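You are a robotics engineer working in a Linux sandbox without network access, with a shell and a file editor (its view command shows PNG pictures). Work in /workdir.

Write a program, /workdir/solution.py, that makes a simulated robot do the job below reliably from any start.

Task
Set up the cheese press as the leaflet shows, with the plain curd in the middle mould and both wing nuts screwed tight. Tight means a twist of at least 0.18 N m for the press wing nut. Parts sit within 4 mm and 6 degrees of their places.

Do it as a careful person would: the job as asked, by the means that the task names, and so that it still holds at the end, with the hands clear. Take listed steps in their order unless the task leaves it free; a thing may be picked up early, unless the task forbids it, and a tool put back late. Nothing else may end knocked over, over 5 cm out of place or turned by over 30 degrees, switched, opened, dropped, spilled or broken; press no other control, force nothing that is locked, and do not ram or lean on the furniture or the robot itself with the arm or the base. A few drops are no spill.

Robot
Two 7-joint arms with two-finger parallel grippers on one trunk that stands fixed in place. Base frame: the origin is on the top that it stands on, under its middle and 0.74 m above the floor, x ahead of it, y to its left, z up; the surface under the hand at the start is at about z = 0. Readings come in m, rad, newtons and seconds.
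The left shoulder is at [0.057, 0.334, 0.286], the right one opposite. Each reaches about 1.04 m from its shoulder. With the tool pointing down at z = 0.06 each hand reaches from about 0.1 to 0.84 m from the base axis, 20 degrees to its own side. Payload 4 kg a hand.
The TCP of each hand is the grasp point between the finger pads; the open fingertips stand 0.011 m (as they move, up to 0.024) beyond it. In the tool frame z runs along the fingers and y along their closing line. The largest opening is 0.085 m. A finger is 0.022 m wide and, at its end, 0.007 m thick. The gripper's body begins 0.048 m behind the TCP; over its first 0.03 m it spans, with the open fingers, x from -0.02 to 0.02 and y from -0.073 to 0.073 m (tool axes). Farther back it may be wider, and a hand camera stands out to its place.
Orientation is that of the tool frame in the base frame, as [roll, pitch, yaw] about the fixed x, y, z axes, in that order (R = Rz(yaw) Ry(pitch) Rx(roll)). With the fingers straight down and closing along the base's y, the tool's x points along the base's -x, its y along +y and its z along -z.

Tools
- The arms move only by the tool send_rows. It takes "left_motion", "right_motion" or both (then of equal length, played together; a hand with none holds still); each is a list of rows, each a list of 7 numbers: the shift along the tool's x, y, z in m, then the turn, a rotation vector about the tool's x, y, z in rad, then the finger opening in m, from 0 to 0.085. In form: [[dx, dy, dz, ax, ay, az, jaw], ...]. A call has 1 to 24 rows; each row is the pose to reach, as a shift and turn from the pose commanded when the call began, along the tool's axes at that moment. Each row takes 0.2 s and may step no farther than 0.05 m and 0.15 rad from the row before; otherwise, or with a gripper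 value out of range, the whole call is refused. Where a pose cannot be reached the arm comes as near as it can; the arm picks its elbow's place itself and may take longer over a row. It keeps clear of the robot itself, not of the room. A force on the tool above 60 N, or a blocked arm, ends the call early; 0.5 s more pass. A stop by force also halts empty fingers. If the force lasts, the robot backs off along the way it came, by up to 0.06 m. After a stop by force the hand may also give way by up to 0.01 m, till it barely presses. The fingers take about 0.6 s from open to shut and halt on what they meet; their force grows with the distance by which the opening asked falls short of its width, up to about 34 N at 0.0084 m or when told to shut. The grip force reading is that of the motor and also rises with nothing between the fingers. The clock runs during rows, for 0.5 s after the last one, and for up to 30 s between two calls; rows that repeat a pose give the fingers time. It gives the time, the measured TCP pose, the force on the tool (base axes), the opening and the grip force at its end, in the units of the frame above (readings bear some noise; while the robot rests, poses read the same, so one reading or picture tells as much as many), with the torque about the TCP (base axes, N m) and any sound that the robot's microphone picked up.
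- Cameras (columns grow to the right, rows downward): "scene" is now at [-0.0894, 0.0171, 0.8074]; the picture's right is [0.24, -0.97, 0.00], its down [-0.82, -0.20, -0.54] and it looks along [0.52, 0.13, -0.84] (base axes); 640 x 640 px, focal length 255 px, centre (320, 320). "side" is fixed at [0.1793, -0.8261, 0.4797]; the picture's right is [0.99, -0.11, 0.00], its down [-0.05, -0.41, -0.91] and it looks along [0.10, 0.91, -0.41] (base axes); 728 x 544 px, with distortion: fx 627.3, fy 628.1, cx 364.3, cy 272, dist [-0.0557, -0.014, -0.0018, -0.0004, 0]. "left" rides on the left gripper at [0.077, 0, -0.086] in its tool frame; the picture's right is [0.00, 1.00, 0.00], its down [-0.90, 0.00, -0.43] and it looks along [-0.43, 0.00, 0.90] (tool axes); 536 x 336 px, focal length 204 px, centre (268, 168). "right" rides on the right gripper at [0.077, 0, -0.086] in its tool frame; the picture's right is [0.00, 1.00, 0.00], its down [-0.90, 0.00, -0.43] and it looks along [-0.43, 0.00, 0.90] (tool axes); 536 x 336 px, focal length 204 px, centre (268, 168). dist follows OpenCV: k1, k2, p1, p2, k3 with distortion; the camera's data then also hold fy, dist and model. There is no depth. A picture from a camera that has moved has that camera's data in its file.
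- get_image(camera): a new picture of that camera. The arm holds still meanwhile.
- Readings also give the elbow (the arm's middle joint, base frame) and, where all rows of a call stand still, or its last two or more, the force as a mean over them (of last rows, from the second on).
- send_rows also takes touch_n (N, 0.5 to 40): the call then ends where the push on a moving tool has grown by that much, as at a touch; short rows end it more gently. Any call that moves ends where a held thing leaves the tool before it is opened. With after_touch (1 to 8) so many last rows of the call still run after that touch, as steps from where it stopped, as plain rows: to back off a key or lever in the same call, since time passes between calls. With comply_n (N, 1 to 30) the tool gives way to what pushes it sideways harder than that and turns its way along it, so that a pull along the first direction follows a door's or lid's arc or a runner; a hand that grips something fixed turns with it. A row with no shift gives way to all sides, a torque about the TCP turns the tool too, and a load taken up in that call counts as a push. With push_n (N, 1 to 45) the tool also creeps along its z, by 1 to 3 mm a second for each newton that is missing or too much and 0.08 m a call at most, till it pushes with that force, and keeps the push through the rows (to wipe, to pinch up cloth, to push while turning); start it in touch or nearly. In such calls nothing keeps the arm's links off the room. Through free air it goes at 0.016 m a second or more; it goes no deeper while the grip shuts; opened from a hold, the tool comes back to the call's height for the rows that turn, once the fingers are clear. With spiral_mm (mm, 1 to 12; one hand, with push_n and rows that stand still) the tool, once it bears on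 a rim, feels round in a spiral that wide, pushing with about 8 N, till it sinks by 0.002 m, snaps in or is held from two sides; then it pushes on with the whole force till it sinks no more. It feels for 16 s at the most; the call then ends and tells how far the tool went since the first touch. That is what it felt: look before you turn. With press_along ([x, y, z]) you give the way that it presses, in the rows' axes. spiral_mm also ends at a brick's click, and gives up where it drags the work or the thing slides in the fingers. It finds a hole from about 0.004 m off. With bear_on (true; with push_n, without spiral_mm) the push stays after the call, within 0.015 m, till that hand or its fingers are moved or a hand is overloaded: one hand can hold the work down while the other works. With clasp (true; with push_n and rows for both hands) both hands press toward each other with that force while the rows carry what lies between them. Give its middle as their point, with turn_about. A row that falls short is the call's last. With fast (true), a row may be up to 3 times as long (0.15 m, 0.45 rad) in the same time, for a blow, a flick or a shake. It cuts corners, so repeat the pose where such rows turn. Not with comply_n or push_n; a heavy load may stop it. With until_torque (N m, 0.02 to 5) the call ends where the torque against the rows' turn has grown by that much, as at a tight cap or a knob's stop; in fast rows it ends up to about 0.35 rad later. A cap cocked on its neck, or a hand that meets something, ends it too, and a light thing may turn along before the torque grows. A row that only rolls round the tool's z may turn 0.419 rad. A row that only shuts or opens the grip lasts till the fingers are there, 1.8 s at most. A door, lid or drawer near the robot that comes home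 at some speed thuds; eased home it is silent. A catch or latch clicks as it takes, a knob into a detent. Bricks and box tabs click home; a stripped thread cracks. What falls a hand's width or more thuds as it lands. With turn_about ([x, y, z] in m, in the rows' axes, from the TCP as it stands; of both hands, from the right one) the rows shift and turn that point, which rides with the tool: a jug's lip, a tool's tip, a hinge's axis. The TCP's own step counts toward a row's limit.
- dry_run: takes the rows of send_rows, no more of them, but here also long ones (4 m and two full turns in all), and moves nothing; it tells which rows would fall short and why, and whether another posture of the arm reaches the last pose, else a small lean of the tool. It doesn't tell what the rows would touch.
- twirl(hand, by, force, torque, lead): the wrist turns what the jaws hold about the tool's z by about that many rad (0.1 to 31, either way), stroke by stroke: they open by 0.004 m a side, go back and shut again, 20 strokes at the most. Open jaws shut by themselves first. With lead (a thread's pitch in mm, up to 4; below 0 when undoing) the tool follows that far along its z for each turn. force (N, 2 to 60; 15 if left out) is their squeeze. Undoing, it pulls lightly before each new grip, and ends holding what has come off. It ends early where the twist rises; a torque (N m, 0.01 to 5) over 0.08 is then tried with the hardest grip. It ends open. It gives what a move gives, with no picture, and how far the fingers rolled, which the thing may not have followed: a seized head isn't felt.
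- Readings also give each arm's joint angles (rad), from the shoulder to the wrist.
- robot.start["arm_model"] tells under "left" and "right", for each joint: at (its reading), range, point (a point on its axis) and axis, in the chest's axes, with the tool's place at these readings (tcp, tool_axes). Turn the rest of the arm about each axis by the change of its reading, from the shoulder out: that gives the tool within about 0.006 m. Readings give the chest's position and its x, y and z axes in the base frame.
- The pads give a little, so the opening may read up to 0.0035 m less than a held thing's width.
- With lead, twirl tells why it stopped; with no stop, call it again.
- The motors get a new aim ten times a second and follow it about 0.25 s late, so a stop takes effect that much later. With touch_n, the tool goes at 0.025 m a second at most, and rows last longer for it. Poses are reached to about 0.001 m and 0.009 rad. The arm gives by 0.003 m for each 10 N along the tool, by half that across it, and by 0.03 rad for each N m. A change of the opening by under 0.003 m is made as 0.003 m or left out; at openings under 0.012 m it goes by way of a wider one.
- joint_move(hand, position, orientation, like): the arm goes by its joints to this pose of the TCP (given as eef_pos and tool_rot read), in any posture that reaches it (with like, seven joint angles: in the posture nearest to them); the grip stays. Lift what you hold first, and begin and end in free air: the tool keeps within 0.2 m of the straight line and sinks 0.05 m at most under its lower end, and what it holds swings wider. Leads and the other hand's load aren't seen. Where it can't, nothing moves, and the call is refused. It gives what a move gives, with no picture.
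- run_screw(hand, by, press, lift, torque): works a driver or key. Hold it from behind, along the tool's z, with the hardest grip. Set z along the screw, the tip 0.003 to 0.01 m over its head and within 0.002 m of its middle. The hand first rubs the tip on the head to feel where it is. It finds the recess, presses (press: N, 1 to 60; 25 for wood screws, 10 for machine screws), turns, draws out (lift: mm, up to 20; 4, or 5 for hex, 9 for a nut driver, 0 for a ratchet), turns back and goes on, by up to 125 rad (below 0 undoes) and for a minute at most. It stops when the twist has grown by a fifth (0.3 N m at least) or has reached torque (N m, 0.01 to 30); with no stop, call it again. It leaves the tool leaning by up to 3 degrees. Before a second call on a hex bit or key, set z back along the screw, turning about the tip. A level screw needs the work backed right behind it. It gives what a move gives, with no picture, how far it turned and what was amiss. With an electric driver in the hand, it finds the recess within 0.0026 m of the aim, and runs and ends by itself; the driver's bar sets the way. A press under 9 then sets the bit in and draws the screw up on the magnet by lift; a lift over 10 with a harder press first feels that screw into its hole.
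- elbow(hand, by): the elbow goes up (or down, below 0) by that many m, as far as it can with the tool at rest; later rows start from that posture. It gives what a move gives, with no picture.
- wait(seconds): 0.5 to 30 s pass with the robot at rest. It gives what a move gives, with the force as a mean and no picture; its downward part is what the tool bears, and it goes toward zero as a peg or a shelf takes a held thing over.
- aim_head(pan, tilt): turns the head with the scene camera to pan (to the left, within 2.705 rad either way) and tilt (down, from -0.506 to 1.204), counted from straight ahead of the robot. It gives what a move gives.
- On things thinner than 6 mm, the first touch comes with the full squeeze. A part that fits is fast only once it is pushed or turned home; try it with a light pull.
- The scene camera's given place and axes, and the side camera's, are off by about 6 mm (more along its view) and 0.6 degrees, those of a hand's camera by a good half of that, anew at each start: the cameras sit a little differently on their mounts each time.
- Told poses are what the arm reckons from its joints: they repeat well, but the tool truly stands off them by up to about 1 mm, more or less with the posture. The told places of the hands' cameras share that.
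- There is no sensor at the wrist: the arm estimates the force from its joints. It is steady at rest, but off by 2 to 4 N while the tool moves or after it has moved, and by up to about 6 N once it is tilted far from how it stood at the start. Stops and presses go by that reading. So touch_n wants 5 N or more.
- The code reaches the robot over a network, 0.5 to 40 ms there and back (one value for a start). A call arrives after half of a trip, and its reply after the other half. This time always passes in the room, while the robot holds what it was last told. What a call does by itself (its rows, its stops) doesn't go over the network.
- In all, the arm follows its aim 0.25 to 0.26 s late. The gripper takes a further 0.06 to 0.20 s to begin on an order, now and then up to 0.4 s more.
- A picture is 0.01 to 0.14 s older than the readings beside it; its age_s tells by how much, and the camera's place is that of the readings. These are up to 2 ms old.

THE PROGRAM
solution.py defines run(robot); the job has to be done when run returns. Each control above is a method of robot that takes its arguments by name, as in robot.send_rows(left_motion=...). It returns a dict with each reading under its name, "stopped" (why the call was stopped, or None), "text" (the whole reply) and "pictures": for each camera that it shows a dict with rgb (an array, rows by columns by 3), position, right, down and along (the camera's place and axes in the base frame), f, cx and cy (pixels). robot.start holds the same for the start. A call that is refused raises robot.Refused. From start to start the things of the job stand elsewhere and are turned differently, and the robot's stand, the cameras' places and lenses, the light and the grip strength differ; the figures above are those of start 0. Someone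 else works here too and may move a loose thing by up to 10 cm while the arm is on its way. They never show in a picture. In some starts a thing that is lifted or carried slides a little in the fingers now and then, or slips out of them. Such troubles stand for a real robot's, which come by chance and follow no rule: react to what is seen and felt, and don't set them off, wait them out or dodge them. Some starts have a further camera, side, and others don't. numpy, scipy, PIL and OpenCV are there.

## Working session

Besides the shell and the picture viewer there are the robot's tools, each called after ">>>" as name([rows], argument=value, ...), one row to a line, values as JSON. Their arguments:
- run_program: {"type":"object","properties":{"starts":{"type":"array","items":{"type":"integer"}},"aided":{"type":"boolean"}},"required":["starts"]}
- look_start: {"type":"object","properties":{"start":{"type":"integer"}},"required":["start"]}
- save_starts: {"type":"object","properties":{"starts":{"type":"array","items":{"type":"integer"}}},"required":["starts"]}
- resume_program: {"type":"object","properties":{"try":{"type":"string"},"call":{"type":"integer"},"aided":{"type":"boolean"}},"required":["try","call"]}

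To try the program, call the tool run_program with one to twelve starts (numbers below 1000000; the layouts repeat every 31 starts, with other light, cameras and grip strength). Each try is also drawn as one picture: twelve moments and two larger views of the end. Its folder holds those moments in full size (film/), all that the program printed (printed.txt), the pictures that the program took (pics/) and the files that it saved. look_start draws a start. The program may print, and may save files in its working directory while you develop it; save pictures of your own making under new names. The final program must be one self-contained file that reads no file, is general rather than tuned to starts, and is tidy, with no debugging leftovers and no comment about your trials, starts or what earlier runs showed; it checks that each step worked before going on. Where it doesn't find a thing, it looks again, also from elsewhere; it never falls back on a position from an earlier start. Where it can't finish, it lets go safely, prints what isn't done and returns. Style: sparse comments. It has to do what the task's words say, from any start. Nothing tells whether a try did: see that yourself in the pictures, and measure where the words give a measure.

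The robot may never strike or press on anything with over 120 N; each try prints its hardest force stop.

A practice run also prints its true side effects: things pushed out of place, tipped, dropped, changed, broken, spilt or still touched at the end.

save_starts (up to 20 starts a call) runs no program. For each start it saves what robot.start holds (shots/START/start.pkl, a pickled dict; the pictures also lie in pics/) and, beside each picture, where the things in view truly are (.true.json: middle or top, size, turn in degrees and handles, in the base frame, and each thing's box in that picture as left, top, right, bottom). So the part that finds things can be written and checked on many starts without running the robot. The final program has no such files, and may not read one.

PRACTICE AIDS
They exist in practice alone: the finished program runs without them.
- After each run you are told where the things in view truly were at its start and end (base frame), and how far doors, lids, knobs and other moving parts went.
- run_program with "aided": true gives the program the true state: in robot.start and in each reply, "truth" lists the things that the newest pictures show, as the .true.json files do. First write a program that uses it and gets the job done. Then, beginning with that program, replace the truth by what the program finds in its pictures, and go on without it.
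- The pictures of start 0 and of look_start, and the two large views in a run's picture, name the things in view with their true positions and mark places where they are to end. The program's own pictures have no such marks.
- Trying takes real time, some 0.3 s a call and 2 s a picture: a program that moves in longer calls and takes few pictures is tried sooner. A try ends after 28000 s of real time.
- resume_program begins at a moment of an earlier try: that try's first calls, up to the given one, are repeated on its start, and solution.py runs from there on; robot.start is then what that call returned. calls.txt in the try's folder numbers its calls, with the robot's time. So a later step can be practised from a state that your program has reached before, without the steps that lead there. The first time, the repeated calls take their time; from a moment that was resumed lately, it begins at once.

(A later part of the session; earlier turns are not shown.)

```bash
cd /workdir && cat dev/p6_job.py
```

```text
# ---------------------------------------------------------------- the job

CRUISE, FALLEN = 0.235, 40 * DEG
LOOKOUTS = [(0.46, 0.36, 15), (0.46, 0.11, 15), (0.26, 0.08, 30), (0.28, 0.30, 30)]
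MORE_LOOKOUTS = [(0.17, 0.12, 35), (0.36, 0.2, 20), (0.5, 0.25, 10), (0.4, 0.5, 20), (0.24, 0.52, 30), (0.38, -0.03, 20)]
SPINS = np.arange(24) * 15 * DEG
NUT_SEAT, PITCH, TIGHT = 151.5, 1.5 * MM, 0.3

# The leaflet's steps: the part, the number of the earlier part that carries it (0 is the foot), and in that one's frame
# the place along it, the height of the seat and the height at which the two begin to engage (mm).
STEPS = ([(PAN, 0, 0, FOOT_TOP, ROD_TOP), (PLATE, 1, 0, 4, 11)]
         + [(MOULD, 2, x, 12, 16) for x in (BOSS_X, 0, -BOSS_X)]
         + [(CHILLI, 3, 0, 4, 43), (PLAIN, 4, 0, 4, 43), (HERB, 5, 0, 4, 43)]
         + [(FOLLOWER, mould, 0, 30, 43) for mould in (3, 4, 5)]
         + [(kind, 0, x, z, ROD_TOP) for kind, z in ((WOOD_BAR, 101.5), (SPRING, 115.5), (RED_BAR, 139.5), (WASHER, 147.5), (NUT, NUT_SEAT))
            for x in ((0,) if kind.long else (ROD_X, -ROD_X))])


def grasp(kind, hold, spin):
    """The tool's pose in the frame of the part."""
    lean, height, aside = hold
    R = down(spin, lean * DEG)
    tips = Z * (height + 11 * abs(np.sin(lean * DEG))) * MM - turn(spin * Z) @ X * aside * MM
    return Pose(tips - tip(HOLDS[kind][0] * MM) * R[:, 2], R)


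def opening(width):
    return min(OPEN, width + (0.006 if width < 0.018 else 0.014))


def spins(kind):
    return SPINS if kind.round else (0, np.pi)


def upright_tool(place, tips, yaw, jaw):
    return Pose(np.r_[place[:2], tips + tip(jaw)], down(yaw))


def right_way_up(thing):
    if thing.kind.two_way and thing.pose.R[2, 2] < 0:
        thing.pose = thing.pose * Pose(Z * thing.kind.height, turn(np.pi * X))
    return thing


class Seat:
    """Where a part belongs: on a base thing, at x and z (mm) in its frame; it begins to engage at the height mouth."""

    def __init__(self, kind, base, x, z, mouth):
        self.kind, self.base, self.offset, self.depth = kind, base, np.array([x, 0, z]) * MM, (mouth - z) * MM
        self.on_rod = base.kind is FOOT

    def pose(self, base=None):
        base = base or self.base.pose
        return Pose(base(self.offset), turn(base.yaw * Z))


class Job:
    def __init__(self, robot):
        self.arms = [Arm(robot, 'left'), Arm(robot, 'right')]
        self.loose, self.fitted, self.failed, self.turners = [], [], [], []
        self.room = self.foot = None

    # ------------------------------------------------------------ getting about

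    def clearance(self, points, but=()):
        return min(0.03, self.room.distance(points), *(t.distance(points) for t in self.loose + self.fitted if t not in but))

    def screens(self, thing):
        return [(t.shape, t.pose) for t in self.loose + self.fitted
                if t is not thing and t.distance(thing.pose(thing.shape.corners)) < 0.029]

    def outline(self, arm, tool, jaw=None):
        points = gripper_points(round(max(arm.width, jaw or 0), 2))
        if arm.held:
            points = np.vstack([points] + [arm.grip(part[0]) for part in arm.held.shape.fixed])
        return tool(points)

    def travel(self, arm, target, jaw=None):
        for other in self.arms:
            if other.wound_up and not other.held or other is not arm and np.linalg.norm(other.tool.p - other.home.p) > 0.05:
                self.park(other)
        self.cross(arm, target, jaw)

    def park(self, arm):
        if arm.wound_up:
            with contextlib.suppress(Trouble):
                arm.rise(max(0.01, 0.3 - arm.tool.p[2]))
            if arm.tool.p[2] > 0.24:
                arm.unwind(arm.home)
        self.cross(arm, arm.home, OPEN)
        if arm.wound_up:
            arm.unwind(arm.home)

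    def cross(self, arm, target, jaw):
        """Up, across and down, no higher than the things on the way call for."""
        start, points = arm.aim, self.outline(arm, Pose(), jaw)
        shares = np.linspace(0, 1, 8 + int(np.linalg.norm(target.p - start.p) / 0.015))
        for floor in np.arange(0.062, 0.21, 0.012) if self.room else [0.2]:
            a, b = (p + Z * max(0, floor - p(points)[:, 2].min()) for p in (start, target))
            laps = arm.laps(a, b, arm.joints[6]) if len(shares) > 14 or np.linalg.norm(a.R - b.R) > 0.5 else 0
            gaps = [self.clearance(p(points), [arm.held]) for p in between(a, b, shares, laps)] if self.room else [0]
            if min(gaps) > max(0.005, min(0.014, gaps[0] - 0.002, gaps[-1] - 0.002)):
                break
        if a.p[2] > start.p[2] + 0.002:
            arm.go(a)
        arm.go(b, jaw, laps=laps)
        if b.p[2] > target.p[2] + 0.002:
            arm.go(target)

    # ------------------------------------------------------------ looking round

    def look_from(self, arm, lookouts):
        views = []
        for x, y, lean in lookouts:
            R = down(0, lean * DEG)
            self.travel(arm, Pose(np.array([x, y * arm.side, 0.345]) - R @ CAMERA.p, R), OPEN)
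            views.append(arm.look())
        return views

    def look_closely(self, arm, tool, top, end_above=True):
        """Pictures from above the tool pose and from beside that place."""
        above = tool + Z * (max(0.068, top + 0.03) - tool(pad(OPEN, 1).corners)[:, 2].min())
        ahead, left = unit(-tool.R[:, 0] * (1, 1, 0)), unit(tool.R[:, 1] * (1, 1, 0))
        aside = max((above + 0.02 * Z + a * ahead + b * left for a in (0.045, 0, -0.03) for b in (0.045, -0.045)),
                    key=lambda p: min(self.clearance(p(gripper_points(OPEN))), 0.012) + min(arm.ease(p), 0.2) / 10)
        views = []
        for pose in (aside, above) if end_above else (above, aside):
            self.travel(arm, pose, OPEN)
            views.append(arm.look())
        return views

    def begin(self):
        for arm in self.arms:
            x, y, z = arm.tool.p
            arm.go(Pose((min(x, 0.4), y, max(z, 0.34)), arm.tool.R), OPEN)
        for arm in self.arms:
            arm.unwind(arm.home)
        views = []
        for arm in self.arms:
            own = []
            for lookouts in (LOOKOUTS, MORE_LOOKOUTS):
                own += self.look_from(arm, lookouts)
                arm.white = board_white(own)
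                for view in own:
                    view.set_white(arm.white)
                found = detect([FOOT], own, [], Room(own))
                if found:
                    break
            else:
                raise Trouble('the foot of the press is not in sight')
            foot = found[0].pose
            for back, yaw in ((0.05, 90), (0.09, 180)):
                self.travel(arm, Pose((foot.p[0] - back, foot.p[1], CRUISE), down(arm.side * yaw * DEG)), OPEN)
                own.append(arm.look())
            arm.mount = calibrate(own, foot)
            note(arm.name, 'mount', (arm.mount.p - CAMERA.p) / MM, turn_of(arm.mount.R @ CAMERA.R.T) / DEG, 'white', arm.white)  #D
            for view in own:
                view.set_mount(arm.mount)
            views += own
        self.room = Room(views)
        self.foot = locate([FOOT], foot.p, foot.yaw, views, 15)
        level = Pose(np.r_[self.foot.pose.p[:2], BOARD_TOP], turn(self.foot.pose.yaw % np.pi * Z))
        self.foot.pose = fit(FOOT.shape, level, views, (1, 1, 0.01), (0.001, 0.001, 1))
        self.fitted = [self.foot]
        self.take_stock(views)
        checkpoint(self)  #D

    def take_stock(self, views):
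        kinds = [t.kind for t in self.loose + self.fitted]
        wanted = [kind for kind in KINDS for _ in range(kind.count - kinds.count(kind))]
        if set(wanted) & set(SMALL_STEEL):
            wanted += SMALL_STEEL
        self.loose += [right_way_up(t) for t in detect(wanted, views, self.loose + self.fitted, self.room)]
        note('stock', [(t.kind.name[:7], *(t.middle / MM).round().astype(int).tolist(), round(t.pose.tilt / DEG), round(float(t.score), 2)) for t in self.loose])  #D
        snap('survey', views, [(t.shape, t.pose) for t in self.loose])  #D

    def candidates(self, kind):
        """From afar a spring and a wing nut may be taken for each other."""
        return [t for t in self.loose if t.kind is kind or t.kind in lookalikes(kind) and not t.inspected]

    def choose(self, seat):
        """The part to take next; while there is none, it looks the table over afresh and from more places."""
        kind, views = seat.kind, []
        for lookouts in (LOOKOUTS, MORE_LOOKOUTS):
            if any(t.kind is kind for t in self.loose) or views and self.candidates(kind):
                break
            views += [v for arm in self.arms for v in self.look_from(arm, lookouts)]
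            self.loose = [t for t in self.loose if (t.inspected or t.kind not in SMALL_STEEL)
                          and judge(t.kind, t.pose, nearest(views, t.middle), self.screens(t)) > 0.25]
            self.take_stock(views)
        if not self.candidates(kind):
            raise Trouble(f'no {kind.name} is in sight')
        return min(self.candidates(kind), key=lambda t: 2 * (t.kind is not kind) + (t.pose.tilt > FALLEN) + (t.score < 0.36)
                   + np.linalg.norm(t.middle - seat.pose().p))

    def inspect(self, arm, thing, tool):
        """Measures the part anew from above the tool pose that will take it."""
        heights = thing.pose(thing.shape.corners)[:, 2]
        views, screens = self.look_closely(arm, tool, heights.max()), self.screens(thing)
        seen = right_way_up(locate(lookalikes(thing.kind), thing.middle, thing.pose.yaw, views, 10, screens, heights.min()))
        note('  seen', seen.kind.name, '%.2f' % seen.score, 'moved', (seen.middle - thing.middle) / MM, 'z %.1f tilt %.1f' % (seen.pose.p[2] / MM, seen.pose.tilt / DEG))  #D
        if seen.pose.tilt < 2 * DEG:
            bottom, ground = seen.pose.p[2], np.median(self.room.level(seen.pose(seen.shape.core)))
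            rests = -(6.5 if seen.kind.long else 4) * MM < bottom - ground < 2.5 * MM
            upright = Pose(np.r_[seen.pose.p[:2], ground if rests else bottom], turn_onto(seen.pose.R[:, 2], Z) @ seen.pose.R)
            seen.pose = fit(seen.shape, upright, views, (1, 1, 0.15 if rests else 1), (0.01, 0.01, 2), screens=screens)
        snap('see ' + seen.kind.name, views, [(seen.shape, seen.pose)])  #D
        seen.pose = min((seen.pose * Pose(R=turn(s * Z)) for s in spins(seen.kind)), key=lambda p: np.linalg.norm(p.R - thing.pose.R))
        seen.inspected, seen.misses = True, thing.misses
        self.loose[self.loose.index(thing)] = seen
        self.check_there(seen, views[-1])
        return seen

    def check_there(self, thing, view):
        score = judge(thing.kind, thing.pose, [view], self.screens(thing))
        note('  there %.2f' % score)  #D
        if score < max(0.15 if thing.kind is WASHER else 0.22, 0.5 * thing.score):
            self.loose.remove(thing)
            raise Trouble(f'the {thing.kind.name} is no longer there')

    # ------------------------------------------------------------ planning

    def strain(self, arm, tool, jaw, but=()):
        """What it costs to have the tool there: little where the arm is at ease and the hand is clear of things."""
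        ease = min(arm.ease(tool), arm.ease(tool + Z * 0.07))
        if ease < 0:
            return np.inf
        points = tool(gripper_points(round(jaw, 3)))
        if points[:, 2].min() < -0.5 * MM:
            return np.inf
        room = min(self.clearance(points + Z * z, but) for z in (0, 0.015, 0.035))
        room = min(room, self.room.distance(tool(gripper_points(round(max(0, jaw - 0.007), 3)))))
        aloft = arm.ease(tool + Z * max(0, CRUISE - tool.p[2]))
        memory = sum(12 * np.exp(-np.sum((tool.R - p.R) ** 2) * 4 - np.sum((tool.p - p.p) ** 2) / 0.002) for a, p in self.failed if a is arm)
        return (12 * max(0, 0.35 - ease) + 6 * np.clip(0.3 - aloft, 0, 1) + max(0, 3 - room / (4 * MM)) ** 2 + 30 * (room < 0)
                + 2 * np.linalg.norm(tool.p - arm.shoulder) + memory)

    def release_height(self, tool, jaw):
        """How far above its seat a part must be let go for the fingers to stay clear."""
        points = tool(gripper_points(round(jaw, 3)))
        return next((z for z in np.arange(0, 0.04, 0.5 * MM) if all(t.distance(points + Z * z) > 1.3 * MM for t in self.fitted[1:])), 0.04)

    def seatings(self, arm, seat, held_at):
        """Cost, turn and last joint's angle for each way round that a part held like this can be seated."""
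        kind, found = seat.kind, []
        for spin in SPINS if kind is NUT else spins(kind):
            tool = seat.pose() * Pose(R=turn(spin * Z)) * held_at
            if not kind.long and seat.on_rod:
                tool = tool + Z * (seat.depth + 0.02)
            elif not seat.on_rod:
                tool = tool + Z * max(0.006, seat.depth + 0.01 - HOLDS[kind][1][0][1] * MM)
            cost, roll = self.strain(arm, tool, HOLDS[kind][0] * MM + 0.008, [arm.held]), arm.posture(tool)[6]
            found.append((cost + (kind is NUT) * 2 * abs(roll * arm.side + 2.2), spin, roll))
        return found

    def plan(self, thing, seat):
        """Cost, arm, tool pose in the part's frame and turn at the seat."""
        kind, found = thing.kind, [(np.inf, None, None, 0)]
        for arm, (rank, hold) in itertools.product(self.arms, enumerate(HOLDS[kind][1])):
            ends = self.seatings(arm, seat, grasp(kind, hold, 0))
            for spin in spins(kind):
                tool = thing.pose * grasp(kind, hold, spin)
                if kind is WASHER and hold[1] < 0 and abs(tool.R[:, 1] @ self.foot.pose.R[:, 0]) < 0.985:
                    continue  # the fingers would land on the rails that it lies on
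                cost, roll = self.strain(arm, tool, opening(HOLDS[kind][0] * MM), [thing]), arm.posture(tool)[6]
                end_cost, end_spin = min((c + 0.2 * abs(r - roll), s) for c, s, r in ends)
                found.append((cost + end_cost + 0.7 * rank + 0.1 * abs(abs(roll) - 1.5), arm, grasp(kind, hold, spin), end_spin - spin))
        cost, arm, held_at, spin = min(found, key=lambda f: f[0])
        if arm: note('  plan', arm.name, 'cost %.1f' % cost, 'lean %.0f' % (180 - held_at.tilt / DEG), arm.posture(thing.pose * held_at)[[1, 3, 5, 6]], arm.posture(seat.pose() * Pose(R=turn(spin * Z)) * held_at)[[1, 3, 5, 6]])  #D
        return cost, arm, held_at, spin

    def shift_grasps(self, thing):
        """Cost, arm, tool pose and width of each way to take a part only to move it, with the turn that rights it."""
        kind, pose = thing.kind, thing.pose
        fallen, floor = pose.tilt > FALLEN, self.room.level(thing.middle)
        axis = unit(np.cross(pose.R[:, 2], Z)) if FALLEN < pose.tilt < 170 * DEG else pose.R[:, 1]
        width, z, places = HOLDS[kind][0] * MM, kind.height / 2, (0, 0.04, -0.04) if kind.long else (0,)
        if kind is NUT:
            width, z, places = (0.0395, 0.0135, (0,)) if fallen else (0.0035, 0.0145, (0.0185, -0.0185))
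< truncated lines 282-439 >
...M, (0.1 if seat.kind.long else 0.001) * DEG), (3, 2, 1.5, 1.25))
        found = nudge(pose, np.r_[x[:3], 0, 0, x[3]], seat.offset)
        note('  seat', x[:3] / MM, '%.2f' % (x[3] / DEG), 'support', np.array([support(shape, found, [v], others + [(arm.held.shape, v.tool * arm.grip)]) for v in views]))  #D
        for v in views: snap('seat ' + seat.kind.name, [v], [(arm.held.shape, v.tool * arm.grip), (shape, found)])  #D
        return seat.pose(found)

    def line_up(self, arm, seat, spun):
        """Looks at the seat and the held part from beside and over it; returns the part's goal."""
        kind = seat.kind
        hover = seat.pose() * spun * arm.grip.inv + Z * (seat.depth + 0.012)
        away = unit(-hover.R[:, 0] * (1, 1, 0)) * (0.055 if kind.long else 0.048)
        asides = [hover + turn(a * DEG * Z) @ away + Z * 0.006 for a in ((80, -80) if kind.long else (30, -30, 70, -70, 100, -100))]
        asides = [p for p in asides if arm.ease(p) > 0 and self.clearance(self.outline(arm, p), [arm.held]) > 0.006]
        views = []
        for pose in asides[:2] + [hover]:
            self.travel(arm, pose)
            views.append(arm.look())
        if not arm.grips():
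            raise Slip(f'the {kind.name} is not in the fingers')
        self.measure_grip(arm, views)
        return self.sight(arm, seat, views) * spun

    def enter(self, arm, seat, tool, lowest, attempt):
        """Lowers the held part into the seat's mouth; returns whether it went in."""
        marks = arm.grip(np.array([[s * ROD_X * MM * seat.kind.long, 0, 0] for s in (1, -1)]))
        arm.settle(tool + Z * (seat.depth + 0.003), marks, 0.35 * MM)
        if seat.kind is NUT:
            return self.start_thread(arm, tool + Z * seat.depth)
        inside = tool + Z * max(lowest, seat.depth - 0.008)
        for _ in range(2):
            touched = arm.feel(inside, 0.006, 6)
            note('  enter', touched, (arm.tool.p - tool.p) / MM, 'depth %.1f release %.1f' % (seat.depth / MM, lowest / MM), arm.force)  #D
            if not touched or arm.tool.p[2] - inside.p[2] < 2.5 * MM:
                return True
            if arm.tool.p[2] - tool.p[2] < seat.depth + MM:
                break
        snap('enter ' + seat.kind.name, [arm.look()], [(seat.kind.shape, arm.tool * arm.grip)])  #D
        if attempt and seat.kind not in CURDS:
            arm.send([arm.aim] * 3, push_n=8, spiral_mm=2.5, press_along=(arm.aim.R.T @ -Z).tolist())
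            note('  spiral', (arm.tool.p - tool.p) / MM)  #D
        return arm.tool.p[2] - inside.p[2] < 2.5 * MM

    def lower(self, arm, seat, tool, lowest):
        """Slides the part down to the height lowest over its seat; returns whether it got there."""
        tool = tool + (arm.aim.p - tool.p) * (1, 1, 0) * (np.linalg.norm((arm.aim.p - tool.p)[:2]) > 1.2 * MM)
        step, near = THREAD_END * MM - seat.offset[2], max(lowest, 0.004)
        if seat.on_rod and step > 0 and not arm.feel(tool + Z * (step + 0.003), 0.025, 10):
            arm.wriggle(arm.aim, 0.007, MM)
        for k in range(4):
            if arm.tool.p[2] - tool.p[2] > near + 0.002:
                arm.feel(tool + Z * near, 0.025, 10)
            height = arm.tool.p[2] - tool.p[2]
            if height > near + 0.002 and seat.kind not in CURDS:
                note('  caught', height / MM, arm.force)  #D
                arm.wriggle(tool + Z * (height + MM), 0.006, (1 + 0.3 * k) * MM)
        if lowest + 0.0015 < arm.tool.p[2] - tool.p[2] < near + 0.003:
            arm.feel(tool + Z * (lowest or -0.003), 0.008, 6)
        note('  down', (arm.tool.p - tool.p) / MM, arm.force)  #D
        return arm.tool.p[2] - tool.p[2] < near + 0.003

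    def put(self, arm, seat, spin):
        thing = arm.held
        for attempt in range(4):
            goal = self.line_up(arm, seat, Pose(R=turn(spin * Z)))
            tool = goal * arm.grip.inv
            lowest = self.release_height(tool, arm.width + 0.008)
            if self.enter(arm, seat, tool, lowest, attempt) and (seat.kind is NUT or self.lower(arm, seat, tool, lowest)):
                thing.pose = Pose((arm.tool * arm.grip).p, turn((arm.tool * arm.grip).yaw * Z)) if seat.kind is NUT else goal
                self.let_go(arm)
                return thing
            if seat.on_rod:
                self.draw_out(arm)
            else:
                arm.go(arm.aim + Z * 0.012, step=0.005)
        raise Trouble(f'the {seat.kind.name} does not go in')

    def press_down(self, arm, seat, place):
        """Pushes a spring or a washer that hangs on its rod down with the fingertips."""
        tool = min((upright_tool(place, seat.pose().p[2] + seat.kind.height, yaw, 0.012) for yaw in SPINS), key=lambda p: -arm.ease(p))
        self.travel(arm, tool + Z * (seat.depth + 0.012), 0.012)
        arm.settle(tool + Z * (seat.depth + 0.008), np.zeros((1, 3)), 0.5 * MM)
        if arm.feel(tool, 0.01, 8) and arm.tool.p[2] > tool.p[2] + 0.003:
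            arm.wriggle(arm.aim, 0.003, 1.2 * MM)
            arm.feel(tool, 0.01, 8)
        note('  pressed', (arm.tool.p - tool.p) / MM)  #D
        arm.rise(seat.depth + 0.01)

    def check_seated(self, arm, seat, thing, presses=2):
        """Looks whether the part sits at its pose, and counts it as fitted if so."""
        goal, kind, tool = thing.pose, thing.kind, arm.aim
        arm.rise(0.02)
        views = self.look_closely(arm, tool, max(goal.p[2] + kind.height, seat.pose().p[2] + seat.depth), False)
        screens = [(t.shape, t.pose) for t in self.fitted]
        shifts = np.vstack([lattice(2, 1) + Z * z for z in np.arange(0, MM if kind in CURDS else seat.depth + 0.004, 2 * MM)])
        merits = scores(thing.shape, goal, views, shifts, 0, screens, most=200) * np.where(shifts[:, 2] > 0, 1, 1.1)
        pose = fit(thing.shape, goal + shifts[merits.argmax()], views, 1, (1, 1, 0.7), (2, 1.5, 1.25), screens)
        thing.score, off = judge(kind, pose, views, screens), pose.p - goal.p
        note('  placed', off / MM, 'yaw %.2f tilt %.1f' % (wrap(pose.yaw - goal.yaw) / DEG, pose.tilt / DEG), 'judge %.2f' % thing.score)  #D
        snap('placed ' + kind.name, views, [(thing.shape, pose)])  #D
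        if thing.score > 0.3 and (kind in CURDS or np.abs(off).max() < 3.5 * MM and pose.tilt < 5 * DEG):
            yaw = self.foot.pose.yaw + wrap(pose.yaw - self.foot.pose.yaw, np.pi) * kind.long
            thing.pose = Pose(np.r_[(goal if kind in CURDS else pose).p[:2], seat.pose().p[2]], turn(yaw * Z))
            return
        if kind in (SPRING, WASHER) and presses:
            self.press_down(arm, seat, goal.p)
            return self.check_seated(arm, seat, thing, presses - 1)
        thing.pose = pose
        if thing.score < 0.3:
            self.loose.remove(thing)
        raise Trouble(f'the {kind.name} does not sit right')

    def recover(self):
        """Puts back what a hand still holds, and lifts the hands off the work."""
        for arm in self.arms:
            if arm.held and not arm.grips():
                self.loose.remove(arm.held)
                arm.held = None
            if arm.held:
                if self.over_press(arm):
                    self.draw_out(arm)
                self.set_down(arm, arm.taken_at)
            elif arm.tool(pad(arm.jaw, 1).corners)[:, 2].min() < 0.2:
                if arm.grips():
                    self.let_go(arm)
                arm.rise(0.04)

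    def try_seat(self, seat):
        """One try at filling the seat; returns the part that now sits there, if any."""
        thing = self.choose(seat)
        if thing.kind is not seat.kind:
            thing.kind, thing.shape, thing.pose = seat.kind, seat.kind.shape, Pose(thing.middle - seat.kind.shape.middle)
        cost, arm, held_at, spin = self.plan(thing, seat) if thing.pose.tilt < FALLEN else (np.inf,) * 4
        if cost > 28 or thing.misses % (2 if thing.kind is NUT else 3) == (1 if thing.kind is NUT else 2):
            return self.shift(thing)
        self.pick(arm, thing, held_at)
        try:
            thing = self.put(arm, seat, spin)
        except Slip:
            thing, part = arm.held, arm.tool * arm.grip
            if np.linalg.norm((part.p - seat.pose().p)[:2]) > 0.015:
                raise
            thing.pose, arm.held = Pose(seat.pose().p + Z * 0.007, turn(part.yaw * Z)) if seat.kind is NUT else seat.pose(), None
            arm.set_jaw(HOLDS[seat.kind][0] * MM + 0.011)
        if seat.kind is not NUT:
            self.check_seated(arm, seat, thing)
        elif self.find_nut(arm, thing, arm.aim) > 0.2:
            self.turners.append(arm)
        else:
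            self.loose.remove(thing)
            raise Trouble('the wing nut is not on its rod')
        return thing

    def insist(self, step, what):
        for _ in range(14):
            try:
                result = step()
                if result:
                    return result
            except Trouble as trouble:
                note('  TROUBLE', trouble, [(a.width, a.squeeze) for a in self.arms])  #D
                for _ in range(3):
                    with contextlib.suppress(Trouble):
                        self.recover()
                        break
                if any(arm.held for arm in self.arms):
                    break
        raise Trouble(what)

    # ------------------------------------------------------------ the wing nuts

    def start_thread(self, arm, tool):
        """Turns the held nut on the rod's end; returns whether a light pull shows that the thread has it."""
        touched = arm.feel(tool + Z * -0.005, 0.005, 5)
        note('  on rod', touched, (arm.tool.p - tool.p) / MM)  #D
        arm.roll(np.clip(2.2 - arm.side * arm.joints[6], 0.2, 3.05), 0.14, (arm.aim * arm.grip).p, push_n=5)
        note('  turned', (arm.tool.p - tool.p) / MM, arm.force, arm.joints[6], arm.width)  #D
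        start = arm.tool
        touched = arm.feel(start + Z * 0.008, 0.005, 7)
        if touched and arm.force[2] > -4:
            arm.feel(arm.aim + Z * 0.005, 0.005, 6)
        note('  pulled', touched, (arm.tool.p - start.p) / MM, arm.force)  #D
        return arm.tool.p[2] < start.p[2] + 0.0018

    def find_nut(self, arm, nut, tool):
        """Measures a nut on its rod from above the tool pose; returns how well it was seen."""
        if arm.tool.p[2] < 0.21:
            arm.rise(0.025)
        views, screens = self.look_closely(arm, tool, nut.pose.p[2] + NUT.height), self.screens(nut)
        poses = [Pose(nut.pose.p, turn((nut.pose.yaw + a * DEG) * Z)) for a in range(-84, 90, 6)]
        shifts = np.vstack([lattice(2, 1) + Z * z * MM for z in (-3, -1.5, 0, 1.5, 3)])
        pose = fit(NUT.shape, search(NUT.shape, poses, views, shifts, 1, screens)[0][1], views, 1, (0.1, 0.1, 4), screens=screens)
        note('  nut', (pose.p - nut.pose.p) / MM, 'z %.1f' % ((pose.p[2] - self.foot.pose.p[2]) / MM), 'yaw %.0f' % (wrap(pose.yaw - nut.pose.yaw) / DEG), 'judge %.2f' % judge(NUT, pose, views, screens))  #D
        snap('nut', views, [(NUT.shape, pose)])  #D
        nut.pose = Pose((pose.p + nut.pose.p) / 2, turn(pose.yaw * Z))
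        return judge(NUT, pose, views, screens)

    def screw(self, nut, arm, until=None):
        """Turns a nut by its hub, half a turn at a stroke, down to the height until or else till it is tight."""
        tips = self.foot.pose.p[2] + (NUT_SEAT + 2.5) * MM

        def tool_at(yaw):
            return upright_tool(nut.pose.p, tips, yaw, 0.015)

        def room_to_turn(yaw):
            return np.pi / 2 - arm.side * arm.posture(tool_at(yaw))[6]
        yaw = min((nut.pose.yaw, nut.pose.yaw + np.pi), key=lambda a: abs(room_to_turn(a) - 2.7))
        self.find_nut(arm, nut, tool_at(yaw))
        yaw += wrap(nut.pose.yaw - yaw, np.pi)
        arm.go(tool_at(yaw) + Z * 0.03, 0.05)
        if arm.blocked(tool_at(yaw)):
            raise Trouble('the fingers met something beside a wing nut')
        free, turned, twist = arm.twist(), 0.0, 0.0
        while twist < TIGHT and turned < 22 * np.pi and not (until and nut.pose.p[2] < until):
            if room_to_turn(yaw) < 1:
                arm.roll(-np.pi, 0.4)
                yaw += np.pi
            arm.go(tool_at(yaw))
            arm.grasp(0.004)
            if arm.squeeze < 5:
                raise Trouble('a wing nut is not between the fingers')
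            left = np.clip(room_to_turn(yaw), 1, 4.2)
            while left > 0.05 and twist < TIGHT:
                before, slow = arm.tool, twist > 0.12
                stopped = arm.roll(min(left, 0.05) if slow else left, 0.14, until_torque=TIGHT)
                angle = -wrap(arm.tool.yaw - before.yaw + left / 2) + left / 2
                yaw, left, turned = yaw - angle, left - max(angle, 0.02), turned + angle
                nut.pose = Pose(nut.pose.p - Z * PITCH * angle / (2 * np.pi), turn(yaw * Z))
                twist = arm.twist() - free if stopped or slow or arm.torque[2] - free > 0.15 else 0.0
                note('    stroke', stopped, '%.2f total %.1f twist %.2f w %.1f' % (angle, turned / np.pi, twist, arm.width / MM), (arm.tool.p - tool_at(yaw).p) / MM, arm.force, 'q7 %.2f' % arm.joints[6])  #D
            arm.set_jaw(0.05)
        arm.twist()  #D
        arm.rise(0.045)
        if twist < TIGHT and not until:
            raise Trouble('a wing nut does not get tight')
        return turned + 1e-3

    def tighten(self):
        """Runs the first nut down to its washer, so that the bars stay level, then tightens the two by turns."""
        pairs = list(zip(self.fitted[-2:], self.turners))
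        washer = self.foot.pose.p[2] + (NUT_SEAT + 1.2) * MM
        self.insist(lambda: self.screw(*pairs[0], until=washer), 'the wing nuts are not screwed down')
        for k in range(1, 7):
            if self.insist(lambda: self.screw(*pairs[k % 2]), 'the wing nuts are not tight') < 0.9 and k > 2:
                break

    def assemble(self):
        for kind, base, *place in STEPS[len(self.fitted) - 1:]:
            seat = Seat(kind, self.fitted[base], *place)
            note('==', kind.name, seat.offset / MM)  #D
            thing = self.insist(lambda: self.try_seat(seat), f'the {kind.name} and the parts after it are not in place')
            self.loose.remove(thing)
            self.fitted.append(thing)
            checkpoint(self)  #D
        note('== tighten')  #D
        self.tighten()

    def withdraw(self):
        for arm in self.arms:
            try:
                if arm.held:
                    self.let_go(arm)
                if np.linalg.norm(arm.tool.p - arm.home.p) > 0.05:
                    self.cross(arm, arm.home, None)
            except Trouble as trouble:
                print(f'The {arm.name} hand is not withdrawn:', trouble)


def run(robot):
    job = Job(robot)
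    try:
        if not restore(job):  #D
         job.begin()
        job.assemble()
    except Trouble as trouble:
        print('Not finished:', trouble)
    job.withdraw()
```

```bash
cd /workdir && sed -n 275,445p dev/p6_job.py
```

```text
        """Cost, arm, tool pose and width of each way to take a part only to move it, with the turn that rights it."""
        kind, pose = thing.kind, thing.pose
        fallen, floor = pose.tilt > FALLEN, self.room.level(thing.middle)
        axis = unit(np.cross(pose.R[:, 2], Z)) if FALLEN < pose.tilt < 170 * DEG else pose.R[:, 1]
        width, z, places = HOLDS[kind][0] * MM, kind.height / 2, (0, 0.04, -0.04) if kind.long else (0,)
        if kind is NUT:
            width, z, places = (0.0395, 0.0135, (0,)) if fallen else (0.0035, 0.0145, (0.0185, -0.0185))
        if kind is FOLLOWER:
            width, z = 0.044, 0.006
        leans = np.array([0] if kind is NUT and not fallen else [0, -15, 15, -35, 35, 55]) * DEG
        for arm, spin, lean, x in itertools.product(self.arms, (0, np.pi) if fallen else spins(kind), leans, places):
            R, point = down(np.arctan2(axis[1], axis[0]) - np.pi / 2 + spin, lean), pose(np.array([x, 0, z]))
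            beyond = min(4 * MM, (point[2] - floor - 0.6 * MM - 0.011 * abs(np.sin(lean))) / np.cos(lean))
            tool = Pose(point + (beyond - tip(width)) * R[:, 2], R)
            cost = self.strain(arm, tool, opening(width), [thing]) + abs(lean) + 50 * abs(x) * kind.long + 8 * (beyond < 2 * MM)
            most = lean + 40 * DEG if spin else 60 * DEG - lean
            for angle in {min(pose.tilt, most - less * DEG) for less in (0, 20, 40)} if fallen else (0,):
                yield cost + 10 * fallen * max(0, pose.tilt - angle - 10 * DEG), arm, tool, width, axis * angle

    def plan_shift(self, thing):
        """Arm, tool poses for taking and for setting down, and width, to stand a part up or get it to a free place."""
        kind, pose, found = thing.kind, thing.pose, [(np.inf, None, None, None, 0)]
        spots = [p for p in self.room.spots if self.clearance(p + Z * 0.01 + Cylinder.ring(8) * 0.02, [thing]) > 0.029]
        spots = sorted((p for p in spots if np.linalg.norm(p - thing.middle) > 0.03), key=lambda p: np.linalg.norm(p - thing.middle))
        yaws = np.arange(0, 2, 1 if kind.long else 0.25) * np.pi + (self.foot.pose.yaw - pose.yaw) * kind.long
        for cost, arm, tool, width, righting in sorted(self.shift_grasps(thing), key=lambda g: g[0])[:8]:
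            part = pose.turned(righting) if pose.tilt > FALLEN else Pose(pose.p, turn(pose.yaw * Z))
            for spot, yaw in itertools.product(spots[:12:1 if kind.long else 3], yaws):
                if cost > min(f[0] for f in found):
                    break
                end = part.turned(yaw * Z)
                end = end + (spot - end(kind.shape.middle)) * (1, 1, 0)
                low = np.vstack([end(kind.shape.corners), (end * pose.inv * tool)(pad(width, 1).corners)])[:, 2].min()
                end = end + Z * (spot[2] - low)
                if self.clearance(end(np.vstack([kind.shape.corners, kind.shape.core])), [thing]) > 0.008:
                    last = end * pose.inv * tool
                    strain = self.strain(arm, last + Z * MM, opening(width), [thing])
                    found.append((cost + strain + 2 * np.linalg.norm(last.p - tool.p), arm, tool, last, width))
        cost, arm, tool, last, width = min(found, key=lambda f: f[0])
        if cost > 60:
            thing.misses += 1
            raise Trouble(f'the {kind.name} is out of reach')
        note('  shift', arm.name, 'cost %.1f' % cost, tool.p, '%.0f' % (180 - tool.tilt / DEG), last.p, '%.0f' % (180 - last.tilt / DEG))  #D
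        return arm, tool, last, width

    # ------------------------------------------------------------ picking up

    def take(self, arm, thing, held_at, width):
        kind, tool, jaw = thing.kind, thing.pose * held_at, opening(width)
        up, corners = thing.pose.R[:, 2] if thing.pose.tilt < FALLEN else Z, thing.pose(thing.shape.corners)
        if not arm.reaches(tool):
            raise Trouble(f'the {kind.name} is out of reach this way')
        thing.misses += 1
        tips = (tool(pad(jaw, 1).corners) @ up).min()
        near = tool + up * ((corners @ up).max() + 0.007 - tips)
        arm.go(near + Z * max(0, arm.aim.p[2] - near.p[2] - 0.01), jaw)
        blocked = arm.blocked(near)
        self.check_there(thing, arm.look())
        flat = kind is WASHER and corners[:, 2].max() < self.room.level(thing.middle) + 0.0045
        if blocked or arm.blocked(tool + Z * -0.004 * flat, 0.008 if flat else 0.015):
            note('  touched short', (arm.tool.p - tool.p) / MM)  #D
            if (arm.tool.p - tool.p) @ up > 2.5 * MM + max(0, (corners @ up).min() - tips):
                raise Trouble(f'the fingers met something beside the {kind.name}')
            arm.rise(0.8 * MM if flat else 1.2 * MM)
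        if kind in CURDS:
            taken = arm.grasp_softly(width)
        else:
            arm.grasp(width - (5 if kind is MOULD else 9) * MM)
            taken = abs(arm.width - width + MM) < 2.8 * MM and arm.grips()
        note('  grip %.1f' % (arm.width / MM), (arm.tool.p - tool.p) / MM, 'F', arm.squeeze, 'jaw %.1f' % (arm.jaw / MM))  #D
        if not taken:
            arm.grasp(max(jaw, arm.width + 0.005))
            raise Trouble(f'the fingers missed the {kind.name}')
        arm.held, arm.grip = thing, held_at.inv + (arm.tool.inv * thing.pose)(held_at.p) * (1, 0, 1)
        self.failed.pop()
        thing.misses, arm.taken_at = 0, arm.tool
        if self.over_press(arm):
            self.draw_out(arm)
        else:
            arm.go(arm.aim + up * 0.025, step=0.015)

    def approach(self, arm, thing, tool):
        self.failed.append((arm, tool))
        return self.inspect(arm, thing, tool)

    def pick(self, arm, thing, held_at):
        width = HOLDS[thing.kind][0] * MM
        seen = self.approach(arm, thing, thing.pose * held_at)
        before, now = (self.strain(arm, t.pose * held_at, opening(width), [seen]) for t in (thing, seen))
        if seen.kind is not thing.kind or seen.pose.tilt > FALLEN or now > before + 4:
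            self.failed.pop()
            raise Trouble(f'the {thing.kind.name} lies otherwise than it seemed')
        self.take(arm, seen, held_at, width)

    def shift(self, thing):
        """Stands a fallen part up, or takes one that is hard to get at to a free place."""
        first, tool, _, _ = self.plan_shift(thing)
        seen = self.approach(first, thing, tool)
        self.failed.pop()
        if seen.kind is not thing.kind or (seen.pose.tilt > FALLEN) != (thing.pose.tilt > FALLEN):
            return
        arm, tool, last, width = self.plan_shift(seen)
        self.failed.append((arm, tool))
        self.travel(arm, tool + Z * 0.06, OPEN)
        self.take(arm, seen, seen.pose.inv * tool, width)
        self.set_down(arm, last)

    def set_down(self, arm, tool):
        thing = arm.held
        self.travel(arm, tool + Z * 0.02)
        arm.feel(tool + Z * -0.002, 0.012, 6)
        thing.pose = arm.tool * arm.grip
        self.let_go(arm)
        if thing.pose.tilt < FALLEN:
            thing.pose.R = turn_onto(thing.pose.R[:, 2], Z) @ thing.pose.R
        arm.go(arm.aim + Z * 0.05, step=0.015)
        note('  set down', thing.middle)  #D

    def let_go(self, arm):
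        arm.held = None
        arm.set_jaw(arm.width + 0.011)

    def over_press(self, arm):
        return np.all(np.abs(self.foot.pose.inv((arm.tool * arm.grip)(arm.held.shape.middle))[:2]) < (0.145, 0.03))

    def draw_out(self, arm):
        """Lifts the held part clear of the rods with little force; where it is fast, it is left there."""
        bottom = (arm.tool * arm.grip)(arm.held.shape.corners)[:, 2].min()
        target = arm.aim + Z * max(0.012, self.foot.pose.p[2] + (ROD_TOP + 8) * MM - bottom)
        for _ in range(4):
            arm.feel(target, 0.025, 8)
            if arm.tool.p[2] > target.p[2] - 0.003:
                return
            if arm.held.kind is not NUT:
                arm.wriggle(arm.aim, -0.004, MM, 8)
        arm.held.pose = arm.tool * arm.grip
        self.let_go(arm)
        raise Trouble('a part is stuck on the press')

    # ------------------------------------------------------------ putting in place

    def measure_grip(self, arm, views):
        """How the part sits in the fingers now."""
        kind, shape, views, pads = arm.held.kind, arm.held.shape, [v.in_hand() for v in views], arm.grip.inv(Z * 0.014)
        kept = fit(shape, arm.grip, views, (0.7, 0.15, 0.5), (0.2, 0.5 if kind.long else 1.5, 0.2), about=pads)
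        angles = np.arange(-6, 7) * (1.5 if kind.long else 3) * DEG if kind not in CURDS else [0]
        slid = search(shape, [arm.grip.turned(a * Y, Z * 0.014) for a in angles], views[-1:], lattice(12, 1, (X, Z)))[0][1]
        slid = fit(shape, slid, views[-1:], (1.5, 0.15, 1.5), (0.2, 0.5 if kind in CURDS else 3, 0.2), about=pads)
        a, b = (support(shape, pose, views[-1:]) for pose in (kept, slid))
        note('  in hand %.2f %.2f' % (a, b), *[np.r_[(p(pads) - arm.grip(pads)) / MM, turn_of(p.R @ arm.grip.R.T)[1] / DEG] for p in (kept, slid)], 'w %.1f' % (arm.width / MM))  #D
        arm.grip = slid if b > 1.15 * a + 0.04 else kept

    def sight(self, arm, seat, views):
        """The seat, as this hand's camera finds it from close by."""
        base = seat.base
        others = [(t.shape, t.pose) for t in self.fitted if t is not base]
        shape, pose = base.shape, base.pose
        if seat.on_rod:
            rods = [part for s in (1, -1) if s * seat.offset[0] >= 0 for part in rod_end(s)]
            shape = Shape(rods + (FOOT.shape.solids[:1] if seat.kind.long else []), gap=1)

        def sights(x):
            moved = nudge(pose, np.r_[x[:3], 0, 0, x[3]], seat.offset)
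            return [(v, shape, v.pose.inv * moved, others + [(arm.held.shape, v.tool * arm.grip)], True) for v in views]
        x = solve(sights, (MM, MM, 0.5 * MM, (0.1 if seat.kind.long else 0.001) * DEG), (3, 2, 1.5, 1.25))
        found = nudge(pose, np.r_[x[:3], 0, 0, x[3]], seat.offset)
        note('  seat', x[:3] / MM, '%.2f' % (x[3] / DEG), 'support', np.array([support(shape, found, [v], others + [(arm.held.shape, v.tool * arm.grip)]) for v in views]))  #D
        for v in views: snap('seat ' + seat.kind.name, [v], [(arm.held.shape, v.tool * arm.grip), (shape, found)])  #D
        return seat.pose(found)

    def line_up(self, arm, seat, spun):
```

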